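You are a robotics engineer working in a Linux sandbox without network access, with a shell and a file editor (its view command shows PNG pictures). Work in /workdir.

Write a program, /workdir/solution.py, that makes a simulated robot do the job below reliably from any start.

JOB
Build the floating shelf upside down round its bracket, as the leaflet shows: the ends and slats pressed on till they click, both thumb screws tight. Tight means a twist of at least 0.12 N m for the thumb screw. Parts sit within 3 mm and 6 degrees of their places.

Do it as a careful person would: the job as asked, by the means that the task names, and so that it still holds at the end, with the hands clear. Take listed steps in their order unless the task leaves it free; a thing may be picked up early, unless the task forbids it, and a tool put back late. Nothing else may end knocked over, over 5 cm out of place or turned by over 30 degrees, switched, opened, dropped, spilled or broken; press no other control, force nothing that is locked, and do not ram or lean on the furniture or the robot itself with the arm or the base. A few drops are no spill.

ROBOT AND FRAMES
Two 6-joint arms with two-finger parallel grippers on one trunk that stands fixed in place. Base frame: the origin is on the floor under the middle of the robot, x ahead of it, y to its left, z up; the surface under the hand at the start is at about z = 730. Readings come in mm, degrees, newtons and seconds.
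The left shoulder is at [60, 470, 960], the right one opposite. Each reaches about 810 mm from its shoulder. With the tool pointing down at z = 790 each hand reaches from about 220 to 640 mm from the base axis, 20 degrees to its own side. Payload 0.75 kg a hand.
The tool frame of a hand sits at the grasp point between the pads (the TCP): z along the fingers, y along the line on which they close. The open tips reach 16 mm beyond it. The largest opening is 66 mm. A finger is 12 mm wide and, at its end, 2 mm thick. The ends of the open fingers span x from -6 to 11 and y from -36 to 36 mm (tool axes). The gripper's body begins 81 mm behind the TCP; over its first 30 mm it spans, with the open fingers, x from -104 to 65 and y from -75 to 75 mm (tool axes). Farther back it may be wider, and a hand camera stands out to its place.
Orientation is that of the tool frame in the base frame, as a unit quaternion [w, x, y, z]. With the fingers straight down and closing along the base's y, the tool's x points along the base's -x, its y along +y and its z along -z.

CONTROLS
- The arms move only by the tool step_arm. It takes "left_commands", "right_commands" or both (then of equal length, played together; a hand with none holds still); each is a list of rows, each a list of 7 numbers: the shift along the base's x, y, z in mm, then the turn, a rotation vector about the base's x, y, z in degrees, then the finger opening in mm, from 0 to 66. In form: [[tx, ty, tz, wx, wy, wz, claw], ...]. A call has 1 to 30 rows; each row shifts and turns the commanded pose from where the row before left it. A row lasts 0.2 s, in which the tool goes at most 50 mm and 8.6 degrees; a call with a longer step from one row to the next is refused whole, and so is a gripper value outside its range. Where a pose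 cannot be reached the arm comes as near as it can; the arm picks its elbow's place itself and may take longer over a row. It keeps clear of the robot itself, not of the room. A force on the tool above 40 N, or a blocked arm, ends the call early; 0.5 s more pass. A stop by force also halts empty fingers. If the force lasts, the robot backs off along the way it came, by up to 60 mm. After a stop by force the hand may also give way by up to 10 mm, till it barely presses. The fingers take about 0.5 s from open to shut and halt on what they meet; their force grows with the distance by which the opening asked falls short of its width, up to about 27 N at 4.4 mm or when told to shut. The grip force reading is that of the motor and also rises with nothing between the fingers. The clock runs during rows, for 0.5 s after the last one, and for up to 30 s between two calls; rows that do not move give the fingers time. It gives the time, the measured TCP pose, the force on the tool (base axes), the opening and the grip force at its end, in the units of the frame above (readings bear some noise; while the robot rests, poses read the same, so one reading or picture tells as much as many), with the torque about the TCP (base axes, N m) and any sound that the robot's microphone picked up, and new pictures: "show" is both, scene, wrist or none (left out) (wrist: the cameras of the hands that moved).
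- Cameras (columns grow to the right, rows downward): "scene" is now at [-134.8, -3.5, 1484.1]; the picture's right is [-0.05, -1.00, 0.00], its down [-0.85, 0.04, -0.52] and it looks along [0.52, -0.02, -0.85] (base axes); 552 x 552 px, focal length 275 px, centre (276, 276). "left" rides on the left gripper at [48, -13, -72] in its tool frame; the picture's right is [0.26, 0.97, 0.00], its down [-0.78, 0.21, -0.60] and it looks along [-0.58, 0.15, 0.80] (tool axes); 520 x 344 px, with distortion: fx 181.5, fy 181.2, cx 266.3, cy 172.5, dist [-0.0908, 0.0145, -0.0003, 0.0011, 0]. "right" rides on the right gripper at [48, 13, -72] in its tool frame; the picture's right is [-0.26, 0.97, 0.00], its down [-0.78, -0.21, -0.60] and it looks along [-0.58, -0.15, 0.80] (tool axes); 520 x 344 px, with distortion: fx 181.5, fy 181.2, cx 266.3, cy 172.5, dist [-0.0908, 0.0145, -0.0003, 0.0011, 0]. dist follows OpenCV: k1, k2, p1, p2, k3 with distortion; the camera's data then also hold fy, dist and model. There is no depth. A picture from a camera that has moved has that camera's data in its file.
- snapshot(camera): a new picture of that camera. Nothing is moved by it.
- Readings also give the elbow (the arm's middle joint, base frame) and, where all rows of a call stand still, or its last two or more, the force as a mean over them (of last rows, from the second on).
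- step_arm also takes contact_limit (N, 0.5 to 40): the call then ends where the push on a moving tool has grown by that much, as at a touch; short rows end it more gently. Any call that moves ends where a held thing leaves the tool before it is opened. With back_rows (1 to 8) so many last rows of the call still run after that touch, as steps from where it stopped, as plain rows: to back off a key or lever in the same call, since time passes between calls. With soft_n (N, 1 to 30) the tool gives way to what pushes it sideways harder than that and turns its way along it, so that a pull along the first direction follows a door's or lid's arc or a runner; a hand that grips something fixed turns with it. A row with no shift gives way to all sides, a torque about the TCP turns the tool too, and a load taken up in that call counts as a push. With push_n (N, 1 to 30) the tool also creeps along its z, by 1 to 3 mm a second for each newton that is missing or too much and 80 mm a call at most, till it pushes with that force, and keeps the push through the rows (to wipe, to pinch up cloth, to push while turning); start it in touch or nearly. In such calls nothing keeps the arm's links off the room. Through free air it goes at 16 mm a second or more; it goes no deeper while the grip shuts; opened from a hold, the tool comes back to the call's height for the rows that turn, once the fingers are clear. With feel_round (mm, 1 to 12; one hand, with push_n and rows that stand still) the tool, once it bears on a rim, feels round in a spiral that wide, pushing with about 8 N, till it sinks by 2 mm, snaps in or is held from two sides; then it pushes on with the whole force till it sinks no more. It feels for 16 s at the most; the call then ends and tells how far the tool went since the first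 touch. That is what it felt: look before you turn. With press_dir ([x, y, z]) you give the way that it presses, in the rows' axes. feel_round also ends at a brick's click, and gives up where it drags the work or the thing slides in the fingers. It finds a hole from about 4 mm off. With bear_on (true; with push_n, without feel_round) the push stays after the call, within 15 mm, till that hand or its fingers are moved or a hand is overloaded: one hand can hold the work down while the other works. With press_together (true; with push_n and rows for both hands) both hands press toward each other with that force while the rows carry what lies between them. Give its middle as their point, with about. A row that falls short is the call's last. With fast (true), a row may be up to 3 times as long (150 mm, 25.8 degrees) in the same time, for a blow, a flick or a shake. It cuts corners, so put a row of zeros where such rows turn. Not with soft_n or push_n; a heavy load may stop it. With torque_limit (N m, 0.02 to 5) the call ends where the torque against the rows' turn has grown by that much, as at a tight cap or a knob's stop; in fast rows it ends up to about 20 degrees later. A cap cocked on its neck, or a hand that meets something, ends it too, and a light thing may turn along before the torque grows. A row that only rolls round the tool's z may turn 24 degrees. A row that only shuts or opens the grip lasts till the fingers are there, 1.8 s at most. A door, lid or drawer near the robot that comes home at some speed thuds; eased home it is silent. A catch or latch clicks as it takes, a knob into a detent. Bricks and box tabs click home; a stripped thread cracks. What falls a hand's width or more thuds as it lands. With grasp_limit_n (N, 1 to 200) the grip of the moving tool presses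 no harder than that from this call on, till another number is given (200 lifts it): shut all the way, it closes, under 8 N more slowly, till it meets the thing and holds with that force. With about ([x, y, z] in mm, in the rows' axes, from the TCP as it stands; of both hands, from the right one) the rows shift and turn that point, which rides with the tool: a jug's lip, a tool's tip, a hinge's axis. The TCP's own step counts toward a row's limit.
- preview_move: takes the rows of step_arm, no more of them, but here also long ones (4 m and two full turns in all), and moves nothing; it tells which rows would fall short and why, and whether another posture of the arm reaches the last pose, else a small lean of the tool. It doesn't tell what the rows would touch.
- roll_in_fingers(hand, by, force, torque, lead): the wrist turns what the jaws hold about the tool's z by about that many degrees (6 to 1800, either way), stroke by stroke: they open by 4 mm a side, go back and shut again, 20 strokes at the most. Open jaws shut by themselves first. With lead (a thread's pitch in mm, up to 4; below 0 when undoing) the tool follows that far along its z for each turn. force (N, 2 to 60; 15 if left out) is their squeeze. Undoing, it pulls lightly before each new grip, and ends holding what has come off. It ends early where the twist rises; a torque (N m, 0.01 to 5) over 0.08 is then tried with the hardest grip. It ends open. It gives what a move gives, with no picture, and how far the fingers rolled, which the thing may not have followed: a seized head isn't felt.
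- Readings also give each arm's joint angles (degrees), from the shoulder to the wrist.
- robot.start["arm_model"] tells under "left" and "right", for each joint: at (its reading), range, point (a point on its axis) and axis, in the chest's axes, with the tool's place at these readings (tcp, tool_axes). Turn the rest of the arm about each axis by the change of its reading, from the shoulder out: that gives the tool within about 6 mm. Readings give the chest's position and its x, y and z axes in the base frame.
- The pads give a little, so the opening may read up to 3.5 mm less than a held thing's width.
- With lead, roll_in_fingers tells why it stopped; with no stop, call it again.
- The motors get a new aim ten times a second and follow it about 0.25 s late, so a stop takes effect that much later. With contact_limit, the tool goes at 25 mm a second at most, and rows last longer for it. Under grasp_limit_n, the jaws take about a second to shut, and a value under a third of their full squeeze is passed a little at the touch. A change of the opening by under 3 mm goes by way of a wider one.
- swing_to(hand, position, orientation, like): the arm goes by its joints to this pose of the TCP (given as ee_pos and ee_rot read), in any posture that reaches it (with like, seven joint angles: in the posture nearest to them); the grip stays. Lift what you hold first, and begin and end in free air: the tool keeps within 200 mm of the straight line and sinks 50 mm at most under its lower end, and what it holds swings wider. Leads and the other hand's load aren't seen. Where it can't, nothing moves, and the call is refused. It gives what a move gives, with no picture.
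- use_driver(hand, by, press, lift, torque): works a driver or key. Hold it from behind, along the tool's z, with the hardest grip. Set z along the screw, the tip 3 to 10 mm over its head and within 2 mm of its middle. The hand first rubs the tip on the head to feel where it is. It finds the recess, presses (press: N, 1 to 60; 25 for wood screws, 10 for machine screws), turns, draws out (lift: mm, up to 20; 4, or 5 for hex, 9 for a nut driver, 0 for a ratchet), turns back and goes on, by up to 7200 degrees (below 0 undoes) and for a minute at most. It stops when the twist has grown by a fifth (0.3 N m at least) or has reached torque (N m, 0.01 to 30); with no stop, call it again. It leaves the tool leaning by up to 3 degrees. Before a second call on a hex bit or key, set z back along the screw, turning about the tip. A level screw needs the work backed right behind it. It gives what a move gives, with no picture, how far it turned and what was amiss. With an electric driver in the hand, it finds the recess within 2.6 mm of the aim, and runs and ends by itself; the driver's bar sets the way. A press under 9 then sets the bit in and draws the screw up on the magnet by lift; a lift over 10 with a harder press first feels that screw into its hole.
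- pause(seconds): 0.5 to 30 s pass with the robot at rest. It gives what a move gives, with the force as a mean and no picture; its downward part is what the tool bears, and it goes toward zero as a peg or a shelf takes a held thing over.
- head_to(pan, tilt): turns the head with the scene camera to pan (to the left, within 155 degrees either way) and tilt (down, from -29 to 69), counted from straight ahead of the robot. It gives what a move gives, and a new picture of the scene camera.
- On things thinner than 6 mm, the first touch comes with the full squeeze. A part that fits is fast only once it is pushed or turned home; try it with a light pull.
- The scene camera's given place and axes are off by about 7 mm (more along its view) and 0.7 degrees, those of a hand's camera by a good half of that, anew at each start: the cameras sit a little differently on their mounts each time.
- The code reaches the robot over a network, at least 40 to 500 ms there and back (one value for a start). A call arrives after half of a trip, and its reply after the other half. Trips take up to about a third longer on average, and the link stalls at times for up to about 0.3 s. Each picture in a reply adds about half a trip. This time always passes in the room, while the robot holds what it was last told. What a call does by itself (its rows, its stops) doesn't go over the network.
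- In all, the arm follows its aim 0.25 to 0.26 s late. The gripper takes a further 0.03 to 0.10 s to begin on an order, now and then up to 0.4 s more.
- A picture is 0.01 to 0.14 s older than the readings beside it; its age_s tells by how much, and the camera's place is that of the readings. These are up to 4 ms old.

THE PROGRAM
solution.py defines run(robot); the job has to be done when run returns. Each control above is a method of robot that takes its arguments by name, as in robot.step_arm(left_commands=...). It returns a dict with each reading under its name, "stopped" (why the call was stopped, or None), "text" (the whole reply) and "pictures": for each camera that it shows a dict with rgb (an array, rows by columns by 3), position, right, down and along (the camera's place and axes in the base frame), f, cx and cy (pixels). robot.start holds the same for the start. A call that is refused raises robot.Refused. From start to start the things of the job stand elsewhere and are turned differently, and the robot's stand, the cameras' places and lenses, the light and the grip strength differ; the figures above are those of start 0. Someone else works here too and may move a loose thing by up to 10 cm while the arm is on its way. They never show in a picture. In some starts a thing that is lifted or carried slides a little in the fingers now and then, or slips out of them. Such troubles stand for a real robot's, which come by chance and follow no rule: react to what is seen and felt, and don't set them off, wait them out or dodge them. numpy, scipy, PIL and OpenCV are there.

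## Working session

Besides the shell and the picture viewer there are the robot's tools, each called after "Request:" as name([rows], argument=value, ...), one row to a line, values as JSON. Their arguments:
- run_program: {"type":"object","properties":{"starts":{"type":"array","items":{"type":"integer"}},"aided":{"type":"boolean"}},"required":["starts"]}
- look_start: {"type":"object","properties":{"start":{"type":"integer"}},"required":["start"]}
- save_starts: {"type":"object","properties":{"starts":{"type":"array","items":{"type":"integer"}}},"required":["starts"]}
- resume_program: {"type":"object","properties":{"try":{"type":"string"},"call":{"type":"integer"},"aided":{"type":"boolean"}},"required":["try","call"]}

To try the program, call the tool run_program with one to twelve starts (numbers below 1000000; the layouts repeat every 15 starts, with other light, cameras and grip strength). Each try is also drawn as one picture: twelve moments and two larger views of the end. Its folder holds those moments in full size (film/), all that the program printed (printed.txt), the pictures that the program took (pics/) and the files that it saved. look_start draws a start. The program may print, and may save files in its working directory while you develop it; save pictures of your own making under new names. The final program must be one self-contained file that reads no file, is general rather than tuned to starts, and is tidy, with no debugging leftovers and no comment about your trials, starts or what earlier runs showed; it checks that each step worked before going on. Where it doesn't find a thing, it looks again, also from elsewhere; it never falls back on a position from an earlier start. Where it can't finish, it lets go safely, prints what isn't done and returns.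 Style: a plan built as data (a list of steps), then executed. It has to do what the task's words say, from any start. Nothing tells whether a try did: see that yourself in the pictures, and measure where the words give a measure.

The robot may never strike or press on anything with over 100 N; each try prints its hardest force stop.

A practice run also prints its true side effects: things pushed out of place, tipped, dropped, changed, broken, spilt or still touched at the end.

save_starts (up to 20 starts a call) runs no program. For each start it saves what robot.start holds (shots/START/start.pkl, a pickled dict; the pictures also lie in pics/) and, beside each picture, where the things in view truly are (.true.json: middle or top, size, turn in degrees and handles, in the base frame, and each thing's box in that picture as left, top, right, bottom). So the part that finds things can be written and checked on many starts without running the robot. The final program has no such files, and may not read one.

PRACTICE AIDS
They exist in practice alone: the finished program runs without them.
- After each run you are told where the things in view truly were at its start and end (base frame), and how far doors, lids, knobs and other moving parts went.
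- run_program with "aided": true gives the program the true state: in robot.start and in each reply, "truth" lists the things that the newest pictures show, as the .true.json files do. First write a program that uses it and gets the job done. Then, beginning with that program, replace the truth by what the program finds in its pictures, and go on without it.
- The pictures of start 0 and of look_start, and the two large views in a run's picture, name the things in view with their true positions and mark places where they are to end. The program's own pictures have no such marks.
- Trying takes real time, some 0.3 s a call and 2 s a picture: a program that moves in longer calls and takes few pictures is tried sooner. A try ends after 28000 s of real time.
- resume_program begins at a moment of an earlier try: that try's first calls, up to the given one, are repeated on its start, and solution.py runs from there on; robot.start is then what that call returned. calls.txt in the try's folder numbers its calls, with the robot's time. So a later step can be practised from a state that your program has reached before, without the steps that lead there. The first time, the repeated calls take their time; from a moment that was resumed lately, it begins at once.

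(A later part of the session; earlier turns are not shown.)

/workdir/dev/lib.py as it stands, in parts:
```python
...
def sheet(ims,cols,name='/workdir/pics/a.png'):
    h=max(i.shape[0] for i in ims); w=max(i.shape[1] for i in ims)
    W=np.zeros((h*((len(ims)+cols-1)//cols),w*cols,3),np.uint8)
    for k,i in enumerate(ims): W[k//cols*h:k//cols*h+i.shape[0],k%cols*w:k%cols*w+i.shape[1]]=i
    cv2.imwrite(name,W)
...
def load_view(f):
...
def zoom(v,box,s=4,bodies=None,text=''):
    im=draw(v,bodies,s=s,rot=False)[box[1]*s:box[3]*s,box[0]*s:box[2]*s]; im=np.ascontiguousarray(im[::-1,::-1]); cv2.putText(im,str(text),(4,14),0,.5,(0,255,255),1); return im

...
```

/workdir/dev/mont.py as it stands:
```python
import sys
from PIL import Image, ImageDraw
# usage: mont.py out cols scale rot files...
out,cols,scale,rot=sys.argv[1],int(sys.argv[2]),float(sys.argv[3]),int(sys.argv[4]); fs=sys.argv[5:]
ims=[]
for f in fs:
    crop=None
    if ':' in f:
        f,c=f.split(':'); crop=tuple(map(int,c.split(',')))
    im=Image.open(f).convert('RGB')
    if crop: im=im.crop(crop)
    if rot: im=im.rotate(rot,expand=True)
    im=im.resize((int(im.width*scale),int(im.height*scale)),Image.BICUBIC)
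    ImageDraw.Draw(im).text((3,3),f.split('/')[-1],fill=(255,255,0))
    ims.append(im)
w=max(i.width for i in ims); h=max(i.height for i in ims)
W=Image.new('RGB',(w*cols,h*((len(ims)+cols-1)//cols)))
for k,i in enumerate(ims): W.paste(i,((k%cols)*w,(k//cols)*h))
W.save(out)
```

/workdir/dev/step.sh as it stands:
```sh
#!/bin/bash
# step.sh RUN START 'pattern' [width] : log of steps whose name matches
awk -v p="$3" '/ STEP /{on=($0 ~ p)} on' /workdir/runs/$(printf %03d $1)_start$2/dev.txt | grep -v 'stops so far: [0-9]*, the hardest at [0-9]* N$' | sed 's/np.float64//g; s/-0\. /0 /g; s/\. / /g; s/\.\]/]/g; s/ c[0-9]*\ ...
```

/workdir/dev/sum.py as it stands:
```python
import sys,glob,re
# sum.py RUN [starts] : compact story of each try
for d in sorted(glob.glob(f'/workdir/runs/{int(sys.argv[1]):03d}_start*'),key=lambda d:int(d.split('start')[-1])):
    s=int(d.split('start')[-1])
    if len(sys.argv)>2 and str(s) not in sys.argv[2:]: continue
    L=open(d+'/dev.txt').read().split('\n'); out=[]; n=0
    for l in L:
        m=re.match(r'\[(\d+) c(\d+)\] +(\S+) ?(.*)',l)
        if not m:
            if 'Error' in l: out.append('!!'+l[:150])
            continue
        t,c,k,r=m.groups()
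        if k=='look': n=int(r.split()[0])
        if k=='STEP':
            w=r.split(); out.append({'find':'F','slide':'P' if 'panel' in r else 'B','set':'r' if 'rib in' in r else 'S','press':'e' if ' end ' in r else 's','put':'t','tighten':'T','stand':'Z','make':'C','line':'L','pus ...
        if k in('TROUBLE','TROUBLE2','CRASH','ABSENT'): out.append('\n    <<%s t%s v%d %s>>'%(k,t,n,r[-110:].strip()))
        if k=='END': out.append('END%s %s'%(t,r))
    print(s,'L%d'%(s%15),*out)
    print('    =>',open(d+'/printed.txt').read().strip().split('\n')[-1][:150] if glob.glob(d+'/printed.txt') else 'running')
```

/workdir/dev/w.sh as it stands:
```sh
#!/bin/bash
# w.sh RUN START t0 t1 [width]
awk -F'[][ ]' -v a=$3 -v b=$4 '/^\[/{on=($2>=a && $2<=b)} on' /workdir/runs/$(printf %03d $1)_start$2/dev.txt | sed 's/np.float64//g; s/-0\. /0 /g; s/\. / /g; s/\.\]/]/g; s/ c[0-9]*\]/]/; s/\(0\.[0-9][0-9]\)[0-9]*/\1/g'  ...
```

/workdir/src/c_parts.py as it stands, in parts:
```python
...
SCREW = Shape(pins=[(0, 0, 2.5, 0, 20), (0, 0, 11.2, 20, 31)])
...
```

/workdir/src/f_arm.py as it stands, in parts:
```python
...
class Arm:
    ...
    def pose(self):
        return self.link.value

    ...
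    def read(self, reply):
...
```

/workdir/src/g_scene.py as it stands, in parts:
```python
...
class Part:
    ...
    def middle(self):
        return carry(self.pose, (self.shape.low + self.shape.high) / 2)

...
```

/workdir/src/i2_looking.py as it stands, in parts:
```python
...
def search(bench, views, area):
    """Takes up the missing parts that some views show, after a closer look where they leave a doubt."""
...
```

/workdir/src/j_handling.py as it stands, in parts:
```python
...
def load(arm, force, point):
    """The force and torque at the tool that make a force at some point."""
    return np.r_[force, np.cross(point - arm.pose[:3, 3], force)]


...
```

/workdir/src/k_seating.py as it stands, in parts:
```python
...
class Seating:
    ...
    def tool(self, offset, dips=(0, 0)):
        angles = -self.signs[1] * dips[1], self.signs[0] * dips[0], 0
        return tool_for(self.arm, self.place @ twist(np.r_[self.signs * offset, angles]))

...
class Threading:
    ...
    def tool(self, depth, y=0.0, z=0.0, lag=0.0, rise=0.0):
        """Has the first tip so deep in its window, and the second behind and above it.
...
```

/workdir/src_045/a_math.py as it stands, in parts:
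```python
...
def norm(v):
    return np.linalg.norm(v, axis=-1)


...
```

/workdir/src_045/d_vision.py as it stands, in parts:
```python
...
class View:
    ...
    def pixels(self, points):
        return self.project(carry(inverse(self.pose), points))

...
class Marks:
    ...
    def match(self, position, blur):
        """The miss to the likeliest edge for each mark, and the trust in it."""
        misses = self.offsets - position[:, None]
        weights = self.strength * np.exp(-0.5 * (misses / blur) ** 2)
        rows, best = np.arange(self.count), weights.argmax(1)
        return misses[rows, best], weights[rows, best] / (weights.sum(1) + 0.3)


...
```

```bash
cd /workdir; python dev/sum.py 46; for s in 3000 3001 3002 3003 3504 3757 2002 81; do echo == $s; grep -E 'SHORT|located|flush|pop|\] slide 0' runs/046_start$s/dev.txt | sed 's/np.float64//g' | cut -c1-170; done
```

```text
81 L6 F0 F40 P118 r183 r279 r376 S424 S484 S584 B632 L711 S726 s772 S788 s835 t852 T957 t1086 T1139 END1310 cpu 129.25
    => The shelf is built, and both thumb screws are tight.
2002 L7 F0 F39 
    <<TROUBLE t161 v34 find the parts not found: rib>> F171 P204 r272 Z364 r415 r502 S552 S605 S698 B741 L834 S844 s892 S916 s967 t991 T1090 t1211 
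    <<TROUBLE t1270 v238 put the left thumb screw in the left arm was stopped: it does not reach>> 
    <<TROUBLE2 t1299 v241 the left arm was stopped: it does not reach>> C1309 t1322 
    <<TROUBLE t1334 v245 put the left thumb screw in the thumb screw is not where it was>> C1345 F1355 t1401 
    <<TROUBLE t1401 v257 put the left thumb screw in no hand can bring the thumb screw to its place>> C1412 F1422 t1451 
    <<TROUBLE t1451 v266 put the left thumb screw in no hand can bring the thumb screw to its place>> C1463 F1475 t1512 
    <<TROUBLE t1512 v275 put the left thumb screw in no hand can bring the thumb screw to its place>> C1524 F1537 t1581 
    <<TROUBLE t1581 v284 put the left thumb screw in no hand can bring the thumb screw to its place>> C1595 F1607 t1673 
    <<TROUBLE t1673 v299 put the left thumb screw in no hand can bring the thumb screw to its place>> C1684 F1694 t1766 
    <<TROUBLE t1766 v314 put the left thumb screw in no hand can bring the thumb screw to its place>> C1780 F1793 END1851 cpu 212.91
    => Not done: put the left thumb screw in; tighten the left thumb screw
3000 L0 F0 F41 P140 
    <<TROUBLE t170 v32 opped: stopped in row 1 (left hand): the held thing left the tool; the commanded pose is now the measured one>> C178 F189 P221 
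    <<TROUBLE t260 v44 slide the panel within reach of both hands the fingers missed the thumb screw>> C272 
    <<ABSENT t286 v47 thumb screw>> C286 F300 P332 
    <<TROUBLE t377 v60 pped: stopped in row 8 (right hand): the held thing left the tool; the commanded pose is now the measured one>> C390 F404 P447 r584 r684 r732 S779 S832 S923 
    <<TROUBLE t945 v156 set the left end on its dowels the end has shifted in the fingers>> 
    <<TROUBLE2 t946 v156 opped: stopped in row 1 (left hand): the held thing left the tool; the commanded pose is now the measured one>> C961 F974 S998 
    <<TROUBLE t1020 v165 opped: stopped in row 8 (left hand): the held thing left the tool; the commanded pose is now the measured one>> C1032 F1046 S1065 B1122 L1202 L1249 S1260 s1311 S1328 s1379 t1396 T1446 t1581 T1631 END1766 cpu 263.46
    => The shelf is built, and both thumb screws are tight.
3001 L1 F0 F42 P142 r264 r309 r357 S404 S463 S561 B609 L682 L722 S738 s791 S813 s866 t883 T930 t1067 T1121 END1299 cpu 118.71
    => The shelf is built, and both thumb screws are tight.
3002 L2 F0 F39 P128 r206 
    <<ABSENT t300 v59 bracket>> C300 F315 r336 r386 S431 S484 S572 B624 L698 L733 S745 s794 S816 s913 t950 T1050 t1169 T1219 END1349 cpu 145.94
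    => The shelf is built, and both thumb screws are tight.
3003 L3 F0 F39 P115 r182 r237 r284 S332 S395 S494 B550 L628 L674 L714 S726 s775 S797 s847 t863 T909 
    <<TROUBLE t995 v189 tighten the right thumb screw the thumb screw did not get tight>> C1004 s1016 U1236 T1287 t1412 T1471 END1614 cpu 135.86
    => The shelf is built, and both thumb screws are tight.
3504 L9 F0 F46 P129 r203 r252 r307 S356 S422 S510 B556 L644 S658 s714 S732 s796 U822 t881 T927 t1078 T1139 END1293 cpu 96.64
    => The shelf is built, and both thumb screws are tight.
3757 L7 F0 F40 P115 r180 r279 r375 S426 S486 S589 B640 
    <<TROUBLE t664 v119 pped: stopped in row 1 (right hand): the held thing left the tool; the commanded pose is now the measured one>> C677 F690 B709 L784 S796 s844 S866 s918 t934 
    <<TROUBLE t1007 v182 pped: stopped in row 1 (right hand): the held thing left the tool; the commanded pose is now the measured one>> C1015 F1029 t1062 T1153 t1295 T1346 
    <<TROUBLE t1398 v248 tighten the left thumb screw the fingers missed the thumb screw>> C1410 T1424 
    <<TROUBLE t1453 v255 tighten the left thumb screw the fingers missed the thumb screw>> C1466 T1479 
    <<TROUBLE t1504 v262 tighten the left thumb screw the fingers missed the thumb screw>> C1517 T1529 
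    <<TROUBLE t1552 v269 tighten the left thumb screw the fingers missed the thumb screw>> C1565 T1575 
    <<TROUBLE t1598 v276 tighten the left thumb screw the fingers missed the thumb screw>> C1611 T1623 
    <<TROUBLE t1647 v283 tighten the left thumb screw the fingers missed the thumb screw>> C1660 T1672 
    <<TROUBLE t1697 v290 tighten the left thumb screw the fingers missed the thumb screw>> C1710 T1723 
    <<TROUBLE t1745 v297 tighten the left thumb screw the fingers missed the thumb screw>> C1758 END1781 cpu 202.09
    => Not done: tighten the left thumb screw
== 3000
[1192 c652] slide 0 [-1.22 0.62 -0.05 0.09 2.48 -0.19] b(438,-45,765)y-92t2 p(448,-46,763)y-92t0
[1194 c654] slide 0 [-0.77 0.11 0.89 -0.03 2.64 0.09] b(439,-45,765)y-92t2 p(448,-46,763)y-92t0
[1196 c655] SHORT -6 0 b(436,-46,765)y-92t2 p(448,-46,763)y-92t0
[1215 c666] located bracket [-2.87 -0.84 -0.02 0.06 -0.2 -0.07] ((0.7279736227191848), 788) b(323,-50,754)y-90t0
[1237 c680] slide 0 [-2.63 0.24 -0.3 -0.01 2.17 0.32] b(436,-45,765)y-92t2 p(448,-46,763)y-92t0
[1239 c682] slide 0 [-1.97 0.49 -0.16 -0. 2.36 0.33] b(437,-45,765)y-92t2 p(448,-46,763)y-92t0
[1240 c684] slide 0 [-1.74 0.5 -0.12 0.02 2.43 0.34] b(438,-45,765)y-92t2 p(448,-46,763)y-92t0
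[1242 c686] slide 0 [-0.96 0.22 -0.01 0.11 2.65 0.07] b(438,-45,765)y-92t2 p(448,-46,763)y-92t0
[1260 c697] located bracket [-0.52 0.44 -1.53 0.09 0.94 0.12] ((0.7539647255082498), 793) b(323,-50,754)y-90t0
== 3001
[675 c434] slide 0 [-0.85 -0.3 1.1 -0.15 2.7 -0.24] b(438,18,766)y-88t3 p(447,20,763)y-88t0
[677 c435] SHORT -2 5 b(436,19,766)y-89t3 p(447,20,763)y-88t0
[699 c446] located bracket [-0.82 0.23 -0.71 0.15 0.45 -0.81] ((0.7810511124982895), 787) b(436,20,764)y-89t0 p(447,20,763)y-88t0
[717 c459] slide 0 [-0.46 0.12 -0.79 0.12 1.66 -0.26] b(438,19,765)y-88t2 p(447,20,763)y-88t0
[738 c470] located bracket [-0.26 -0.13 -0.39 -0.15 0.23 -0.3] ((0.8165163070235035), 838) b(438,18,764)y-88t0 p(447,20,763)y-88t0
== 3002
[691 c444] slide 0 [-0.92 0.72 1.16 0.1 2.75 0.31] b(483,-36,765)y-90t2 p(492,-37,763)y-90t0
[693 c445] SHORT 3 0 b(486,-36,765)y-90t2 p(492,-37,763)y-90t0
[708 c456] located bracket [1.8 0.98 -2.05 -0. 1.2 0.04] ((0.7497890027369523), 724) b(356,-25,754)y-90t0
[725 c470] slide 0 [-0.86 1.02 0.15 0.19 2.21 0.42] b(484,-36,765)y-90t2 p(492,-37,763)y-90t0
[726 c472] slide 0 [-1.66 0.93 0.55 -0.14 2.95 0.15] b(483,-36,765)y-90t3 p(492,-37,763)y-90t0
[728 c474] slide 0 [-0.94 0.12 -0.25 -0.18 2.64 -0.06] b(483,-37,765)y-90t3 p(492,-37,763)y-90t0
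[745 c485] located bracket [-0.72 -0.08 -0.82 0.03 0.45 -0.13] ((0.7969887510355316), 698) b(356,-25,754)y-90t0
== 3003
[620 c408] slide 0 [-1.08 0.09 1.07 0.01 2.26 -0.09] b(479,-25,766)y-92t3 p(488,-25,763)y-92t0
[624 c409] SHORT -14 2 b(468,-26,765)y-92t3 p(488,-25,763)y-92t0
[641 c420] located bracket [0.23 -0.19 -1.52 -0.01 -6.61 0.2] ((0.38286831509279795), 642) b(373,0,754)y-90t0
[667 c438] slide 0 [-0.88 1.61 2.38 0.56 1.7 0.97] b(478,-25,765)y-91t4 p(488,-25,763)y-92t0
[668 c440] slide 0 [-0.41 2.03 3.69 3.2 1.34 0.21] b(479,-25,765)y-91t5 p(488,-25,763)y-92t0
[687 c451] located bracket [-1.29 0.22 -1.01 0.09 0.76 0.55] ((0.7163428045791662), 745) b(373,0,754)y-90t0
[707 c464] slide 0 [-1.32 0.65 0.2 0.14 1.76 0.29] b(478,-25,765)y-92t2 p(488,-25,763)y-92t0
[708 c466] slide 0 [-1.11 0.45 0.73 -0.02 2.52 0.15] b(479,-25,765)y-92t2 p(488,-25,763)y-92t0
[726 c477] located bracket [-0.91 -0.16 -1.26 0.05 1.56 0.3] ((0.7351921424112662), 689) b(373,0,754)y-90t0
[950 c623]  >> step_arm heard: pop
[1079 c693] located drilled slat [-0.36 -0.28 0.35 -0.22 0.12 179.97] ((0.746616299093672), 554) d(465,-23,784)y-90t0
[1116 c716] located drilled slat [-1.29 0.75 0.13 0.32 -1.71 -179.54] ((0.6685350617384692), 599) d(465,-23,784)y-90t0
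[1168 c743] located drilled slat [-0.37 0.03 0.89 0.05 -1.64 -179.75] ((0.6991777295016023), 562) d(465,-24,784)y-91t0
[1205 c766] located drilled slat [-0.45 -0.45 0.92 0.35 -2.67 -179.92] ((0.7005125382566069), 580) d(465,-24,784)y-91t0
[1236 c785] STEP push the bracket flush
[1253 c793] flush -8 [-1.57 8.55 -3.45 -0.03 -0. -0.05] b(486,-26,764)y-92t0 p(498,-26,763)y-92t0
[1255 c794] flush 0 [0.06 1.48 0.37 0.09 -0.06 0.04] b(487,-26,764)y-91t0 p(498,-26,763)y-92t0
[1258 c795] flush -18 [-3.74 14.08 -8.44 -0.15 0.1 0.09] b(487,-26,764)y-91t0 p(498,-26,763)y-92t0
[1278 c806] flush -8 [-2.67 -7.09 -3.46 -0.11 -0.21 0.] b(487,-26,764)y-91t0 p(498,-26,763)y-92t0
[1280 c807] flush 0 [-0.81 -0.82 -0.18 -0.09 -0.24 0.] b(487,-26,764)y-91t0 p(498,-26,763)y-92t0
[1283 c808] flush -18 [-2.31 -15.54 -6.52 0.11 0.51 0.1] b(487,-26,764)y-91t0 p(498,-26,763)y-92t0
== 3504
[636 c385] slide 0 [-0.12 -0.39 0.41 0.17 2.48 0.] b(430,-62,765)y-91t2 p(439,-62,763)y-91t0
[638 c386] SHORT -5.50 0 b(427,-62,765)y-92t2 p(439,-62,763)y-91t0
[658 c397] located bracket [-2.33 0. -1.38 -0.04 0.34 -0.39] ((0.7094715442677575), 735) b(323,-146,754)y-90t0
[822 c489] STEP push the bracket flush
[843 c497] flush -8 [-2.41 6.14 -4.69 0.04 -0.18 0.06] b(430,-62,764)y-91t0 p(443,-62,763)y-91t0
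[845 c498] flush 0 [-0.86 1.14 -0.06 -0.03 -0.13 0.04] b(431,-61,764)y-91t0 p(443,-62,763)y-91t0
[849 c499] flush -18 [-5.31 12.61 -9.13 0.23 -0.19 0.23] b(431,-61,764)y-91t0 p(443,-62,763)y-91t0
[872 c510] flush -8 [8.23 -0.43 -3.94 -0.14 0.06 0.41] b(431,-61,764)y-91t0 p(443,-62,763)y-91t0
[874 c511] flush 0 [2.16 -0.21 0.22 -0.23 0.28 -0.04] b(432,-61,764)y-91t0 p(443,-62,763)y-91t0
[877 c512] flush -18 [13.61 -0.61 -7.98 0.18 -0.26 -0.15] b(432,-61,764)y-91t0 p(443,-62,763)y-91t0
== 3757
[777 c489] slide 0 [-0.72 -0.62 -0.06 -0.23 3.02 -0.12] b(485,-72,765)y-91t3 p(494,-71,763)y-91t0
[779 c490] SHORT -5.50 0 b(482,-72,765)y-91t2 p(494,-71,763)y-91t0
[796 c501] located bracket [-3.61 -0.01 -1.09 0.07 2. 0.02] ((0.7683797149632419), 784) b(368,-78,754)y-87t0 p(493,-71,763)y-91t0
== 2002
[828 c552] slide 0 [-0.3 0.34 0.94 -0.01 2.73 -0.07] b(487,-67,765)y-92t2 p(495,-68,763)y-92t0
[844 c563] located bracket [0.62 -0.05 -1.19 0.03 0.7 -0.12] ((0.7735574845469038), 662) b(372,-72,754)y-90t0
== 81
[701 c450] slide 0 [-1.57 0.57 1.31 0.17 2.61 0.61] b(475,-63,765)y-89t2 p(485,-64,763)y-89t0
[703 c452] slide 0 [0.68 -0.48 1.18 -0.01 2.52 -0.1] b(478,-64,765)y-90t2 p(485,-64,763)y-89t0
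[704 c454] slide 0 [0.84 -0.52 1.09 -0.02 2.58 -0.2] b(478,-64,765)y-90t2 p(485,-64,763)y-89t0
[706 c456] slide 0 [0.72 -0.55 0.97 0.01 2.65 -0.28] b(478,-64,765)y-90t2 p(485,-64,763)y-89t0
[726 c467] located bracket [0.87 -0.18 -0.84 0.02 0.85 -0.25] ((0.8015532755728335), 854) b(365,-96,754)y-88t0
```

```bash
cd /workdir; dev/w.sh 46 3757 1295 1400 210
```

```text
[1295] STEP put the left thumb screw in
[1295] LEG thumb screw 4.23 left Stop [1 0 41 0 165 -0] [462.17 23.34 787] -62.65
[1307]  look 229 l 0.1s [-0.1 0.1 -0.2 0 0 -0.1] P0.80/64 B0.81/52 thumb screw:0.78/12[-1 -4.2 -0.3 0.1 -0.2 -0] E[-0.5 -7.2 -4.1] t4.0/42
[1309]  look 230 l 0.1s [-1 0.1 0.1 0 -0.1 -0.1] P0.00/0 B0.87/107 thumb screw:0.75/19[-0.1 0.7 0 0 0 -0] E[-0.6 -6.5 -4] t4.0/42
[1311]  look 231 l 0.1s [-0.3 0.2 0.2 0.1 0 -0.1] P0.00/0 B0.97/53 thumb screw:0.60/21[0.2 0.2 0.1 0 0 0] E[-0.4 -6.3 -4] t4.0/42
[1314] at thumb screw [-1.39 -0.09 -1.32 0.21 -0.26 0.03]
[1316] width 21.20 30.80
[1318]  look 232 l 0.1s [-0.4 -0.2 0.5 0.1 0 -0.1] P0.00/0 B0.84/103 thumb screw:0.43/39[3 0.7 0.5 0.2 -1.6 0.1] E[2.7 -6 -2.3] t4.9/41
[1321]  look 233 l 0.3s [0 -0.7 -0.1 0.1 -0.1 0.1] P0.77/84 B0.66/217 panel:0.77/84[0.1 0.2 0 0 0 -0.1] E[1.3 -5.7 0] t0.0/0 thumb screw:0.43/39[0 -0.4 0 -0.2 0.1 -0.1] E[1 -0.7 -2.9] t0.6/40
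[1324]  look 234 l 0.3s [0 -0.1 -0.1 0 -0.1 -0] P0.81/80 B0.66/216 panel:0.81/80[-0.1 0.1 0 0 0 0] E[1.2 -5.6 0] t0.0/0 thumb screw:0.43/38[0 0.1 0 0 0.1 -0] E[1.1 -0.3 -2.6] t0.2/39
[1326]  look 235 l 0.2s [0.1 -0.1 0 0 -0.1 0] P0.83/80 B0.64/222 panel:0.83/80[0 0.3 0 0 0 0] E[1.2 -5.4 0] t0.0/0 thumb screw:0.47/38[-0.1 0 0 0 0.2 -0] E[0.7 -0.4 -2.9] t0.3/40
[1328] hover [0 0 3] [-0.24 -1.78 1.53]
[1330]  bear [0 0] 1.50 [1.3 -0.9 -0.3 -0.1 -0.1 -0.1] t(461,23,805)y-49t40 t(452,-191,783)y-150t0
[1332]  bear [0 0] 1.50 [0.5 -0.7 -2.6 -0.1 0.1 -0] t(461,23,803)y-49t39 t(452,-191,783)y-150t0
[1334]  bear [0 0] 1.50 [1.1 -0.4 -4.5 -0.1 -0.1 -0.1] t(462,23,801)y-49t40 t(452,-191,783)y-150t0
[1336]  bear [0 0] 1.50 [1.1 -0.1 -5.7 -0.1 -0.1 -0.1] t(462,23,800)y-49t40 t(452,-191,783)y-150t0
[1337]  look 236 l 0.2s [0.1 0.1 0.1 0 -0.1 -0] P0.79/81 B0.62/221 thumb screw:0.46/35[0 0 0 0 0.1 -0] E[0.8 -0.1 -3.3] t0.1/40
[1342]  bear (0, 0) 1 [0.5 0.6 -13.8 0 0.2 0] t(463,22,795)y-40t68 t(452,-191,783)y-150t0
[1346]  look 237 l 0.3s [0.1 -0.3 0.2 0 -0.1 0] P0.66/104 B0.64/229 panel:0.66/104[-0.2 -0.4 0 0 0 -0.3] E[0.7 -5.6 0] t0.0/0
[1346]  look 238 l 0.1s [-0.2 0 -0.3 0 0 -0] P0.75/105 B0.62/233 thumb screw:0.62/40[0 0.1 0.7 -0.6 0.4 -0] E[-1.5 2.2 -7.8] t0.8/68
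[1346] FINAL thumb screw [0.03 0.1 0.72 -0.63 0.44 -0] high 0.87 ((0.62), 40)
[1346] STEP tighten the left thumb screw
[1353]  look 239 l 0.2s [-0.4 0.8 -0.7 0.2 -0.1 0.1] P0.86/64 B0.67/265 panel:0.86/64[-0.3 0.3 0 0 0 -0.3] E[0.1 -5.1 0] t0.0/0
[1353]  look 240 l 0.1s [0 0.4 0.1 0.1 0 0] P0.86/65 B0.68/265 thumb screw:0.38/39[0 0 -4.1 0 0 0] E[-1.8 2.5 -11.9] t0.0/68
[1353] depth 19.39 ((0.38), 39) s(464,22,795)y-37t68 s(452,-191,783)y-150t0 p(488,-82,763)y-92t0
[1356]  look 241 l 0.2s [0.1 0.1 0.1 0.1 0 0] P0.85/70 B0.83/203 panel:0.85/70[0.3 -0.2 0 0 0 0.1] E[0.4 -5.4 0] t0.0/0
[1356]  look 242 l 0.1s [0 0.1 0.3 0 0 0] P0.86/71 B0.84/201 thumb screw:0.60/35[0 0 -0.8 0 0 0] E[-1.7 2.2 -12.7] t0.0/68
[1356] depth 20.19 ((0.60), 35) s(464,22,795)y-37t68 s(452,-191,783)y-150t0 p(488,-82,763)y-92t0
[1361] grip [0.1 -1.04 -1.96 -0.15 -0.24 -0.03]
[1369]  look 243 l 0.3s [0 0.4 -0.2 0 0 -0] P0.83/71 B0.86/155 panel:0.83/71[-0.3 0.3 0 0 0 -0.1] E[0.1 -5.1 0] t0.0/0
[1369]  look 244 l 0.2s [-0.1 0.2 0 0 0 0] P0.83/68 B0.87/154 thumb screw:0.39/50[0 0 -2.3 0 0 0] E[-1.1 2.2 -10.8] t0.0/68
[1369] depth 18.25 ((0.38), 50) s(463,22,795)y-17t68 s(452,-191,783)y-150t0 p(488,-82,763)y-92t0
[1369]  look 245 l 0.2s [0.1 0.2 0 0 0 0] P0.82/68 B0.87/152 panel:0.82/68[-0.2 -0.1 0 0 0 -0] E[-0.2 -5.4 0] t0.0/0
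[1369]  look 246 l 0.1s [0 0.1 -0.1 0 0 0] P0.83/71 B0.87/151 thumb screw:0.34/50[0 0 -0.2 0 0 0] E[-1.5 2 -11] t0.0/68
[1369] depth 18.47 ((0.34), 50) s(463,22,795)y-17t68 s(452,-191,783)y-150t0 p(488,-82,763)y-92t0
[1375] grip [0.34 -0.55 -2.42 0.08 0.22 0.05]
[1386] stroke False 159.32 [-0.17 -0.24 0.02] 21.30
[1391]  look 247 l 0.2s [-0.3 0.7 -0.1 0.2 -0.2 -0.1] P0.87/70 B0.85/166 panel:0.87/70[0.3 -0.2 0 0 0 -0.1] E[0 -5.7 0] t0.0/0
[1391]  look 248 l 0.1s [0.2 0.1 -0.1 0.1 -0.1 -0.2] P0.86/69 B0.85/158 thumb screw:0.34/48[0 0 -0.9 0 0 0] E[-4.2 -8.8 -11.9] t0.0/69
[1391] depth 19.37 ((0.34), 48) s(466,33,795)y80t68 s(452,-191,783)y-150t0 p(488,-82,763)y-92t0
[1396] grip [0.88 0.87 -2.94 -0.02 0.23 0.06]
[1398] TROUBLE tighten the left thumb screw the fingers missed the thumb screw 
```

```bash
cd /workdir; cat dev/v.sh; dev/step.sh 46 3757 'find the parts' 220 | grep -E 'screw \[|STEP' | head; cat > /tmp/a.py <<'E'
exec(open('/workdir/dev/lib.py').read())
d='/workdir/runs/046_start3757'
ims=[]
for n in (229,230,231,232,235,238):
    v=load_view(f'{d}/v{n:03d}.pkl')
    s=[p for p in v.parts if p.shape is SCREW]
    p=min(s,key=lambda p:norm(p.middle-v.tool.value[:3,3]))
    c=v.pixels(p.middle[None])[0].astype(int)
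    box=[max(c[0]-50,0),max(c[1]-45,0),c[0]+50,c[1]+45]
    ims.append(zoom(v,box,4,[p],n))
sheet(ims,3)
E
python /tmp/a.py
```

```text
#!/bin/bash
# v.sh RUN START cols scale n... : marked views -> pics/a.png
d=/workdir/runs/$(printf %03d $1)_start$2; c=$3; s=$4; shift 4
python /workdir/dev/mont.py /workdir/pics/a.png $c $s 0 $(for n in "$@"; do printf "$d/v%03d.jpg " $n; done)
[40] STEP find the parts
[99] screw [656.95 228.47 754] [(0.37, 0, None), (0.59, 48, None), (0.61, 43, None), (0.58, 5, None), (0.62, 3, None)]
[115] screw [651.95 285.97 766] [(0.68, 0, None), (0.65, 2, None), (0.65, 3, None), (0.64, 3, None), (0.63, 7, None)]
[690] STEP find the parts
[1029] STEP find the parts
[1062] screw [459.7 66.04 802] [(0.2, 0, None), (0.66, 93, None), (0.56, 109, None), (0.51, 83, None), (0.5, 81, None)]
```

View /workdir/pics/a.png

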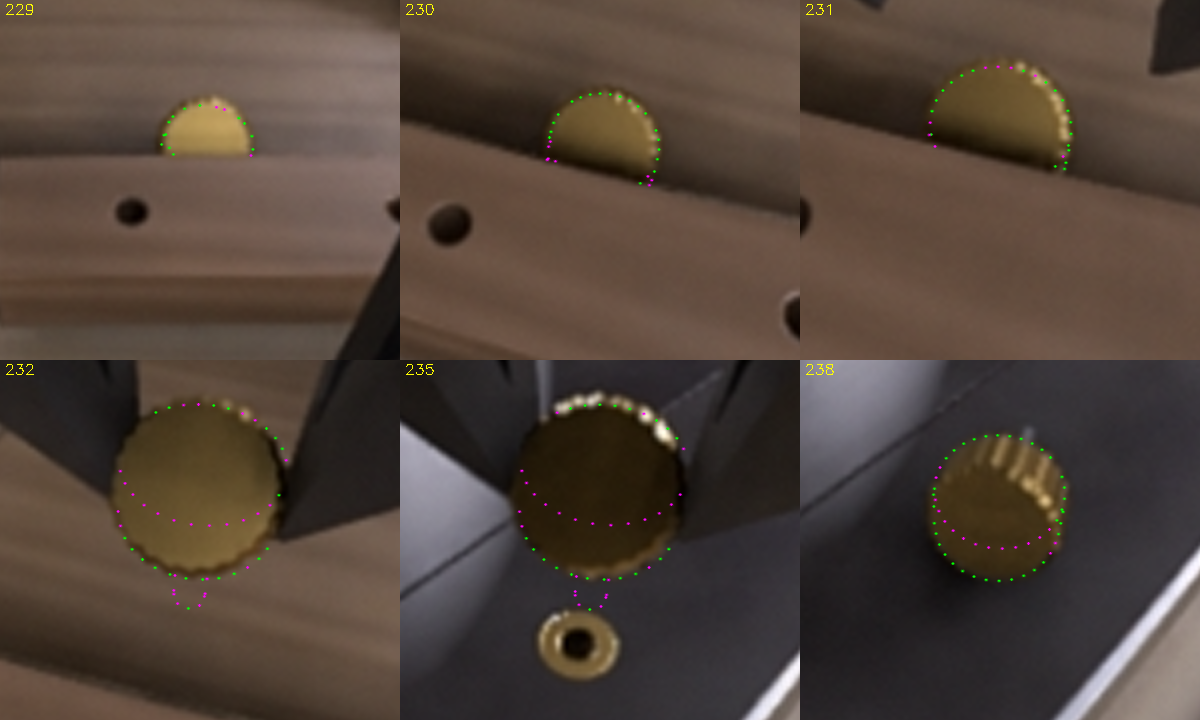

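```bash
cd /workdir; dev/step.sh 46 2002 'find the parts|stand the' 220 | grep -E 'screw \[|STEP|LEG|FINAL' | head -8;  dev/w.sh 46 2002 1211 1402 210
```

```text
[39] STEP find the parts
[97] screw [664.48 295.18 766] [(0.67, 0, None), (0.65, 9, None), (0.65, 2, None), (0.65, 5, None), (0.66, 5, None)]
[114] screw [344.48 -329.82 802] [(0.16, 0, None), (0.21, 44, None), (0.19, 92, None), (0.2, 76, None), (0.16, 115, None)]
[134] screw [644.48 -542.32 814] [(0.16, 0, None), (0.16, 66, None), (0.14, 67, None), (0.13, 91, None), (0.12, 118, None)]
[142] screw [716.98 -222.32 736] [(0.01, 0, None), (0.39, 75, None), (0.39, 111, None), (0.37, 76, None), (0.36, 116, None)]
[161] screw [666.98 237.68 754] [(0.24, 0, None), (0.57, 20, None), (0.56, 23, None), (0.54, 26, None), (0.55, 39, None)]
[171] STEP find the parts
[364] STEP stand the thumb screws safely
[1211] STEP put the left thumb screw in
[1211] LEG thumb screw 34.63 left Stop [-2 -2 38 166 69 0] [478.7 48.19 787] -64.40
[1226]  look 232 l 0.1s [-0.3 -0.1 -0.5 0.1 -0.1 -0.1] P0.97/8 B0.94/107 thumb screw:0.86/14[0.1 0.2 -0.1 -0.3 0.1 0.2] E[11.5 2.8 -1.3] t20.7/42
[1228]  look 233 l 0.1s [-0.4 -0.2 0.5 0.1 -0.1 -0.1] P0.00/0 B0.91/102 thumb screw:0.59/19[-0.8 -0.3 -0.1 0 0 0] E[12.4 2.5 -1.1] t20.7/42
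[1230]  look 234 l 0.1s [-0.4 -0.1 0.3 0 0 -0.1] P0.00/0 B0.92/54 thumb screw:0.63/21[0 -0.5 -0.1 0 0 0] E[12.7 2.9 -1.1] t20.7/42
[1238] at thumb screw [-2.85 0.12 -0.64 0.17 -0.58 0.12]
[1239] width 21.10 29.10
[1242]  look 235 l 0.1s [-0.1 -0.6 -0.1 0 0 -0] P0.00/0 B0.45/103 thumb screw:0.46/40[0.4 -0.2 0.1 -0.1 0 -0.1] E[12.6 2.4 -1.5] t19.0/40
[1252]  look 236 r 0.1s [-1 0.1 0.1 0.1 -0.2 0.2] P0.72/203 B0.59/342 
[1256]  look 237 r 0.1s [-0.1 -0.8 -0.2 0.3 0 0.2] P0.77/116 B0.82/205 
[1260]  look 238 r 0.1s [0.5 0.3 -0.2 0 0.1 0] P0.63/97 B0.69/279 
[1260] confirm [0.32 0.32 0.34 0.37 0.4 0.7 0.7 0.7 0.2 0.2 0.18 0.18 0.14]
[1270]  >> step_arm left hand out of reach, approached as far as the arm can: row 25 (row 25: the arm would meet the other arm; short by 8.0 mm and 2.0 degrees)
[1270] TROUBLE put the left thumb screw in the left arm was stopped: it does not reach 
[1293]  look 239 l 0.1s [0 -0.6 0.2 0.1 0.1 -0.1] P0.00/0 B0.53/108 thumb screw:0.45/41[-0.1 -0.2 0.2 0 0 -0] E[12 2.5 -0.5] t20.3/42
[1295]  look 240 l 0.1s [0.1 0.1 0.2 0 0 -0] P0.00/0 B0.49/97 thumb screw:0.73/37[-5 -5.2 -2.5 -8.3 8 0.1] E[17.4 3 -2.7] t32.0/42
[1297]  look 241 l 0.1s [-0.2 -0.3 -0.3 0 0 0.1] P0.00/0 B0.49/110 thumb screw:0.59/37[0 0 0.1 0 0 -0] E[17 2.1 -3.2] t23.9/34
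[1299]  >> step_arm left hand out of reach, approached as far as the arm can: row 4 (row 4: joint 2 at its end (1 is at the shoulder); short by 5.0 mm and 1.0 degrees)
[1299] TROUBLE2 the left arm was stopped: it does not reach 
[1309] STEP make sure of the panel's place
[1314]  look 242 r 0.1s [0.4 0.6 -0.4 -0.3 0.1 0.1] P0.75/58 B0.60/314 
[1318]  look 243 r 0.2s [-0.8 0.2 0.3 0.1 -0.2 0.1] P0.77/201 B0.62/337 
[1322]  look 244 r 0.2s [-0.1 -0.7 -0.5 0.2 0.1 0.1] P0.73/114 B0.73/201 
[1322] confirm [0.21 0.23 0.3 0.31 0.31 0.7 0.71 0.71 0.24 0.26 0.22 0.22 0.17]
[1322] STEP put the left thumb screw in
[1322] LEG thumb screw 1.34 left Stop [0 -1 38 148 86 -20] [479.59 49.44 787] 85.38
[1334]  look 245 l 0.1s [-0.2 0.3 -0.6 0 0 -0] P0.80/20 B0.43/126 thumb screw:0.23/31[0.2 0.1 -0.3 1 -0.1 -0.3] E[22.8 4.8 12.3] t21.7/96 ABS:thum1
[1334] TROUBLE put the left thumb screw in the thumb screw is not where it was 
[1345] STEP make sure of the panel's place
[1349]  look 246 r 0.1s [-0.6 0.5 0.7 0 -0.1 0.1] P0.77/184 B0.66/281 
[1352]  look 247 r 0.1s [-0.3 0 -0.9 0.1 0 0.1] P0.77/185 B0.58/374 
[1355]  look 248 r 0.1s [-0.1 0.1 0.4 0.1 0 0.2] P0.67/107 B0.68/159 
[1355] confirm [0.25 0.29 0.33 0.35 0.33 0.71 0.71 0.7 0.28 0.31 0.28 0.29 0.21]
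[1355] STEP find the parts
[1367]  look 249 l 0.1s [-0.2 0.2 0 0 0 -0] P0.00/0 B0.54/162 
[1370]  look 250 l 0.1s [-0.3 0.1 -0.1 0.1 -0.1 -0.1] P0.76/92 B0.76/89 
[1375]  look 251 l 0.1s [0.6 -0.9 0 0.3 0.1 -0] P0.71/148 B0.70/263 
[1381]  look 252 l 0.1s [-1.3 0.2 0.3 0.1 -0.1 -0] P0.69/168 B0.64/85 
[1384]  look 253 l 0.1s [-1.1 -0.6 -0.1 0 0.1 0] P0.76/209 B0.63/293 
[1387]  look 254 l 0.1s [0 -0.8 0.3 0.1 -0.1 0] P0.95/188 B0.64/273 
[1387] screw [484.32 50.27 784] [(0.29, 0, 'panel')]
[1393]  look 255 l 0.1s [-0.4 0.1 -0.4 0.1 -0.1 -0.1] P0.73/54 B0.37/90 
[1397]  look 256 l 0.1s [-0.1 -0.4 -0.1 0 0 0] P0.00/0 B0.61/121 
[1401]  look 257 l 0.1s [-0.8 0.4 0.6 0.1 -0.1 0.1] P0.67/133 B0.67/203 
[1401] screw [659.32 235.27 754] [(0.08, 0, None), (0.57, 92, None), (0.54, 87, None), (0.52, 77, None), (0.48, 80, None)]
[1401] STEP put the left thumb screw in
[1401] TROUBLE put the left thumb screw in no hand can bring the thumb screw to its place 
```

```bash
cd /workdir; dev/w.sh 46 3757 84 100 100; dev/w.sh 46 2002 143 162 100; cat > /tmp/a.py <<'E'
exec(open('/workdir/dev/lib.py').read())
ims=[]
for s,ns,pt in ((3757,(20,21,22),(657,228,752)),(2002,(32,33,34),(667,238,752)),(2002,(232,233,234),(667,238,752))):
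  d=f'/workdir/runs/046_start{s}'
  for n in ns:
    v=load_view(f'{d}/v{n:03d}.pkl')
    c=v.pixels(np.array([pt],float))[0].astype(int)
    box=[max(c[0]-33,0),max(c[1]-27,0),c[0]+33,c[1]+27]
    ims.append(zoom(v,box,6,[],'%d %s'%(n,(v.pose[:3,3]-pt).round())))
sheet(ims,3)
import json
for s in range(15):
    f=glob.glob(f'shots/{s}/**/*scene*.true.json',recursive=True); th=json.load(open(f[0])); th=th if isinstance(th,list) else th.get('things',th)
    print(s,[(x['centre'],x['tilt']) for x in th if 'screw' in x['name']])
E
python /tmp/a.py
```

```text
[91]  look 20 l 0.1s [0.8 1 0.2 -0.1 -0.1 -0] P0.00/0 B0.57/99 
[94]  look 21 l 0.1s [-0.4 0.4 -0.1 0.1 -0.1 -0.1] P0.96/38 B0.84/91 
[99]  look 22 l 0.1s [0 -0.7 0.4 0.2 -0.2 -0.1] P0.82/263 B0.82/252 
[99] screw [656.95 228.47 754] [(0.37, 0, None), (0.59, 48, None), (0.61, 43, None), (0.58, 5, None)
[150]  look 32 l 0.1s [-0.1 0.1 -0.5 0 0.1 -0] P0.90/96 B0.77/75 
[154]  look 33 l 0.1s [-0.6 -0.4 -0.9 0.1 0 -0] P0.00/0 B0.65/101 
[161]  look 34 l 0.1s [0.4 0.4 -0.8 0.2 -0.2 -0.1] P0.82/60 B0.66/101 
[161] screw [666.98 237.68 754] [(0.24, 0, None), (0.57, 20, None), (0.56, 23, None), (0.54, 26, Non
[161] TROUBLE find the parts not found: rib 
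0 [([436.0, 348.0, 754.0], 0), ([418.0, -34.0, 754.0], 0)]
1 [([414.0, 232.0, 754.0], 0), ([513.0, 439.0, 754.0], 0)]
2 [([484.0, 104.0, 754.0], 0), ([619.0, 295.0, 758.0], 0)]
3 [([450.0, 179.0, 754.0], 0), ([659.0, 239.0, 743.0], 42)]
4 [([520.0, 225.0, 754.0], 0), ([656.0, 243.0, 745.0], 0)]
5 [([465.0, 405.0, 743.0], 42), ([656.0, 198.0, 745.0], 0)]
6 [([479.0, 294.0, 754.0], 0), ([545.0, 241.0, 754.0], 0)]
7 [([655.0, 235.0, 743.0], 42), ([645.0, 294.0, 754.0], 0)]
8 [([451.0, -75.0, 754.0], 0), ([639.0, 179.0, 758.0], 6)]
9 [([609.0, 181.0, 745.0], 0), ([604.0, 126.0, 745.0], 0)]
10 [([696.0, 369.0, 745.0], 180), ([329.0, 146.0, 754.0], 0)]
11 [([649.0, 252.0, 745.0], 180), ([569.0, 195.0, 758.0], 0)]
12 [([500.0, 348.0, 754.0], 0), ([576.0, 342.0, 754.0], 0)]
13 [([605.0, 148.0, 754.0], 0), ([638.0, 299.0, 754.0], 0)]
14 [([554.0, 210.0, 757.0], 11), ([399.0, 115.0, 754.0], 0)]
```

View /workdir/pics/a.png

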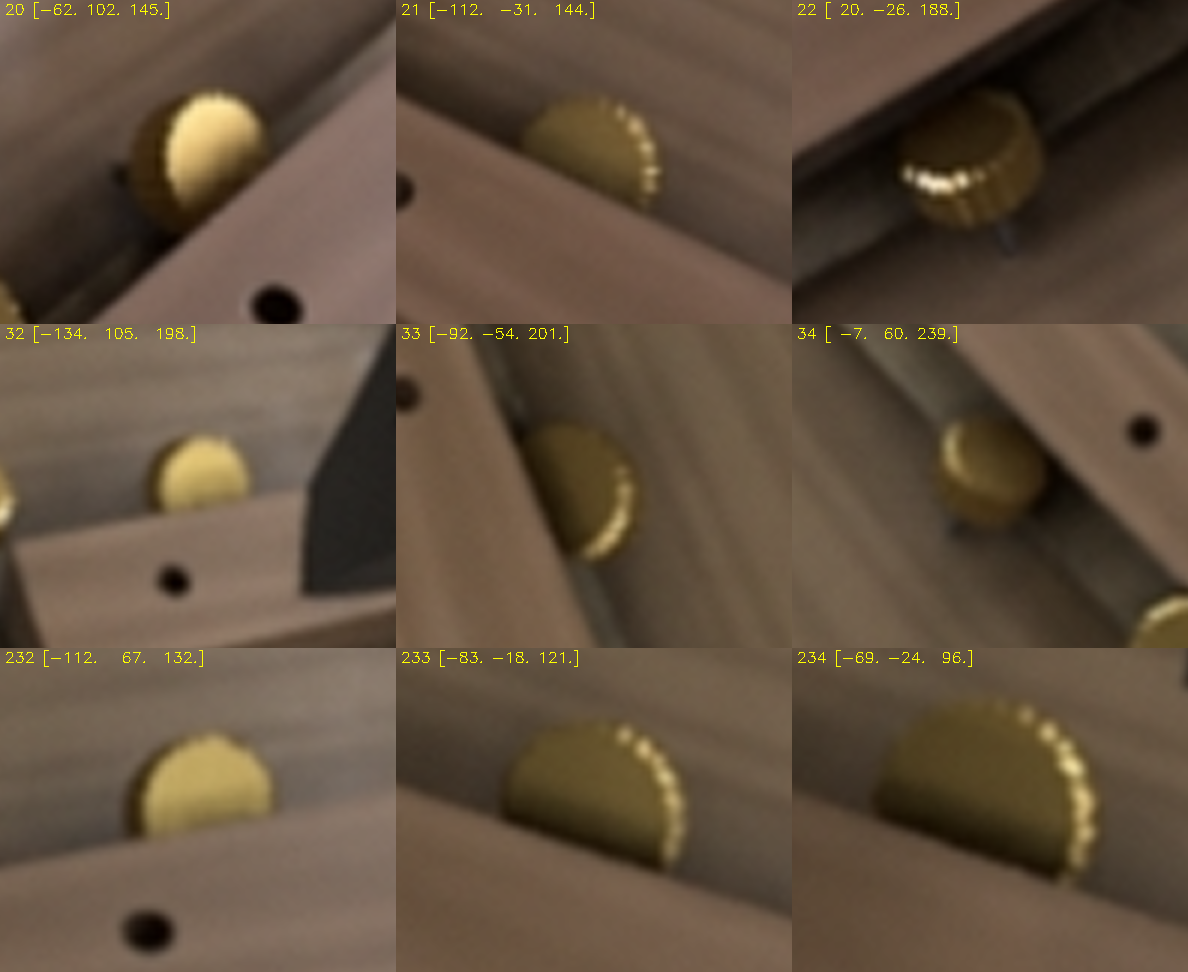

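```bash
cd /workdir; cat dev/scr.py | head -30; cat > dev/scr2.py <<'E'
# collects screw close-up triples with the truth
import glob,re,pickle,numpy as np
out=[]
for d in sorted(glob.glob('/workdir/runs/04*_start*')+glob.glob('/workdir/runs/03[6-9]_start*')):
    try: L=open(d+'/dev.txt').read().split('\n')
    except: continue
    looks=[]
    for l in L:
        m=re.match(r'\[(\d+) c\d+\] +look (\d+)',l)
        if m: looks.append(int(m[2])); continue
        m=re.match(r'\[(\d+) c\d+\] screw \[(.*?)\] (\[.*\])',l)
        if m:
            knob=np.array(m[2].split(),float); C=eval(m[3]); best=max(C,key=lambda c:c[0])
            T=[x for n in looks[-3:] for x in pickle.load(open(f'{d}/v{n:03d}.pkl','rb'))['truth'] or [] if 'screw' in x['name']]
            if T and best[0]>0.45:
                x=min(T,key=lambda x:np.linalg.norm(np.array(x['centre'])-knob))
                if np.linalg.norm(np.array(x['centre'])-knob)<45: out.append((d,looks[-3:],knob,x['tilt'],x['centre'],best))
        looks=looks if not re.search(r'screw \[|STEP|block|found',l) else []
pickle.dump(out,open('/workdir/dev/scr2.pkl','wb'))
print(len(out))
import collections
print(collections.Counter(10*round(o[3]/10) for o in out))
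for o in out:
    if abs(o[5][1]-o[3])>9 or 20<o[3]<60: print(o[0][14:],o[1],o[2],'true',o[3],'est',o[5])
E
python dev/scr2.py
```

```text
exec(open('/workdir/dev/lib.py').read())
# scr.py RUN START...: replays each screw search of these tries
import re
run=int(sys.argv[1])
for s in [int(a) for a in sys.argv[2:] if a[0]!='-']:
    d=f'runs/{run:03d}_start{s}'; L=open(d+'/dev.txt').read().split('\n'); looks=[]; cnt=0
    for l in L:
        if m:=re.search(r' look (\d+) ',l): looks.append(int(m[1]))
        if m:=re.search(r'\] screw \[([^\]]*)\]',l):
            old=max(float(x) for x in re.findall(r'float64\((-?[\d.]+)\)',l))
            if old<0.43: continue
            cnt+=1
            if cnt>8: break
            views=[load_view(f'{d}/v{n:03d}.pkl') for n in looks[-3:]]; last=views[-1]
            bench=bare_bench(last.d['board'],last.parts[0].pose); bench.block.put(last.d['block'])
            for p,(n,P,on) in zip(last.parts[1:],last.d['parts'][1:]):
                q=bench.missing(p.name)[0]; q.put(p.pose,bench.panel if on=='panel' else None); q.fast=on=='panel'
            point=np.array(m[1].split(),float)
            for knob in knobs(bench,chart_of(bench,views,around(point,60)))[:1]:
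                f=list(screw_guesses(bench,views,knob)); sc,g=max(f,key=lambda x:x[0])
                T=min([x for v in views for x in v.d['truth'] if 'screw' in x['name']] or [dict(centre=[0,0,0],tilt=0)],key=lambda x:norm(g.middle-x['centre']))
                print(s,looks[-1],knob.round(),'old',old,[(round(float(a),2),int(tilt(b.pose))) for a,b in f[:4]],'E',(g.middle-T['centre']).round(),T['tilt'])Traceback (most recent call last):
  File "/workdir/dev/scr2.py", line 14, in <module>
    T=[x for n in looks[-3:] for x in pickle.load(open(f'{d}/v{n:03d}.pkl','rb'))['truth'] or [] if 'screw' in x['name']]
                                                  ~~~~^^^^^^^^^^^^^^^^^^^^^^^^^^
FileNotFoundError: [Errno 2] No such file or directory: '/workdir/runs/038_start0/v019.pkl'
```

```bash
cd /workdir; df -h . | tail -1; sed -i "s/^    looks=\[\]$/    looks=[]\n    if not glob.glob(d+'\/v019.pkl'): continue/" dev/scr2.py; python dev/scr2.py
```

```text
/dev/vda        252G   16G   66G  20% /
147
Counter({0: 92, 180: 17, 40: 15, 100: 14, 10: 7, 60: 2})
040_start18 [26, 27, 28] [647.92 213.62 748.  ] true 42 est (np.float64(0.73), 39)
040_start22 [26, 27, 28] [682.02 237.92 748.  ] true 42 est (np.float64(0.65), 39)
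040_start29 [54, 55, 56] [542.56 178.19 754.  ] true 96 est (np.float64(0.66), 82)
041_start35 [26, 27, 28] [470.64 390.95 748.  ] true 42 est (np.float64(0.61), 47)
041_start37 [32, 33, 34] [652.66 246.87 754.  ] true 42 est (np.float64(0.62), 24)
042_start37 [20, 21, 22] [653.21 243.1  748.  ] true 42 est (np.float64(0.64), 39, None)
043_start37 [29, 30, 31] [642.79 297.7  766.  ] true 0 est (np.float64(0.54), 12, None)
043_start37 [35, 36, 37] [647.79 242.7  748.  ] true 42 est (np.float64(0.6), 30, None)
043_start41 [32, 33, 34] [620.82 261.13 766.  ] true 180 est (np.float64(0.56), 35, None)
043_start48 [23, 24, 25] [635.99 253.34 754.  ] true 42 est (np.float64(0.59), 37, None)
043_start50 [20, 21, 22] [485.91 406.12 748.  ] true 42 est (np.float64(0.74), 42, None)
044_start1008 [23, 24, 25] [630.85 243.89 754.  ] true 42 est (np.float64(0.66), 38, None)
044_start1008 [302, 303, 304] [441.04  43.75 796.  ] true 180 est (np.float64(0.74), 4, None)
045_start2002 [32, 33, 34] [661.41 236.06 754.  ] true 42 est (0.53, 41, None)
045_start63 [20, 21, 22] [650.2  226.09 754.  ] true 42 est (0.63, 38, None)
045_start65 [23, 24, 25] [464.89 401.59 748.  ] true 42 est (0.7, 36, None)
046_start2002 [32, 33, 34] [666.98 237.68 754.  ] true 42 est (0.57, 20, None)
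046_start2002 [324, 325, 326] [659.41 235.39 754.  ] true 96 est (0.57, 86, None)
046_start3003 [20, 21, 22] [661.25 231.41 754.  ] true 42 est (0.74, 39, None)
046_start3757 [20, 21, 22] [656.95 228.47 754.  ] true 42 est (0.62, 3, None)
```

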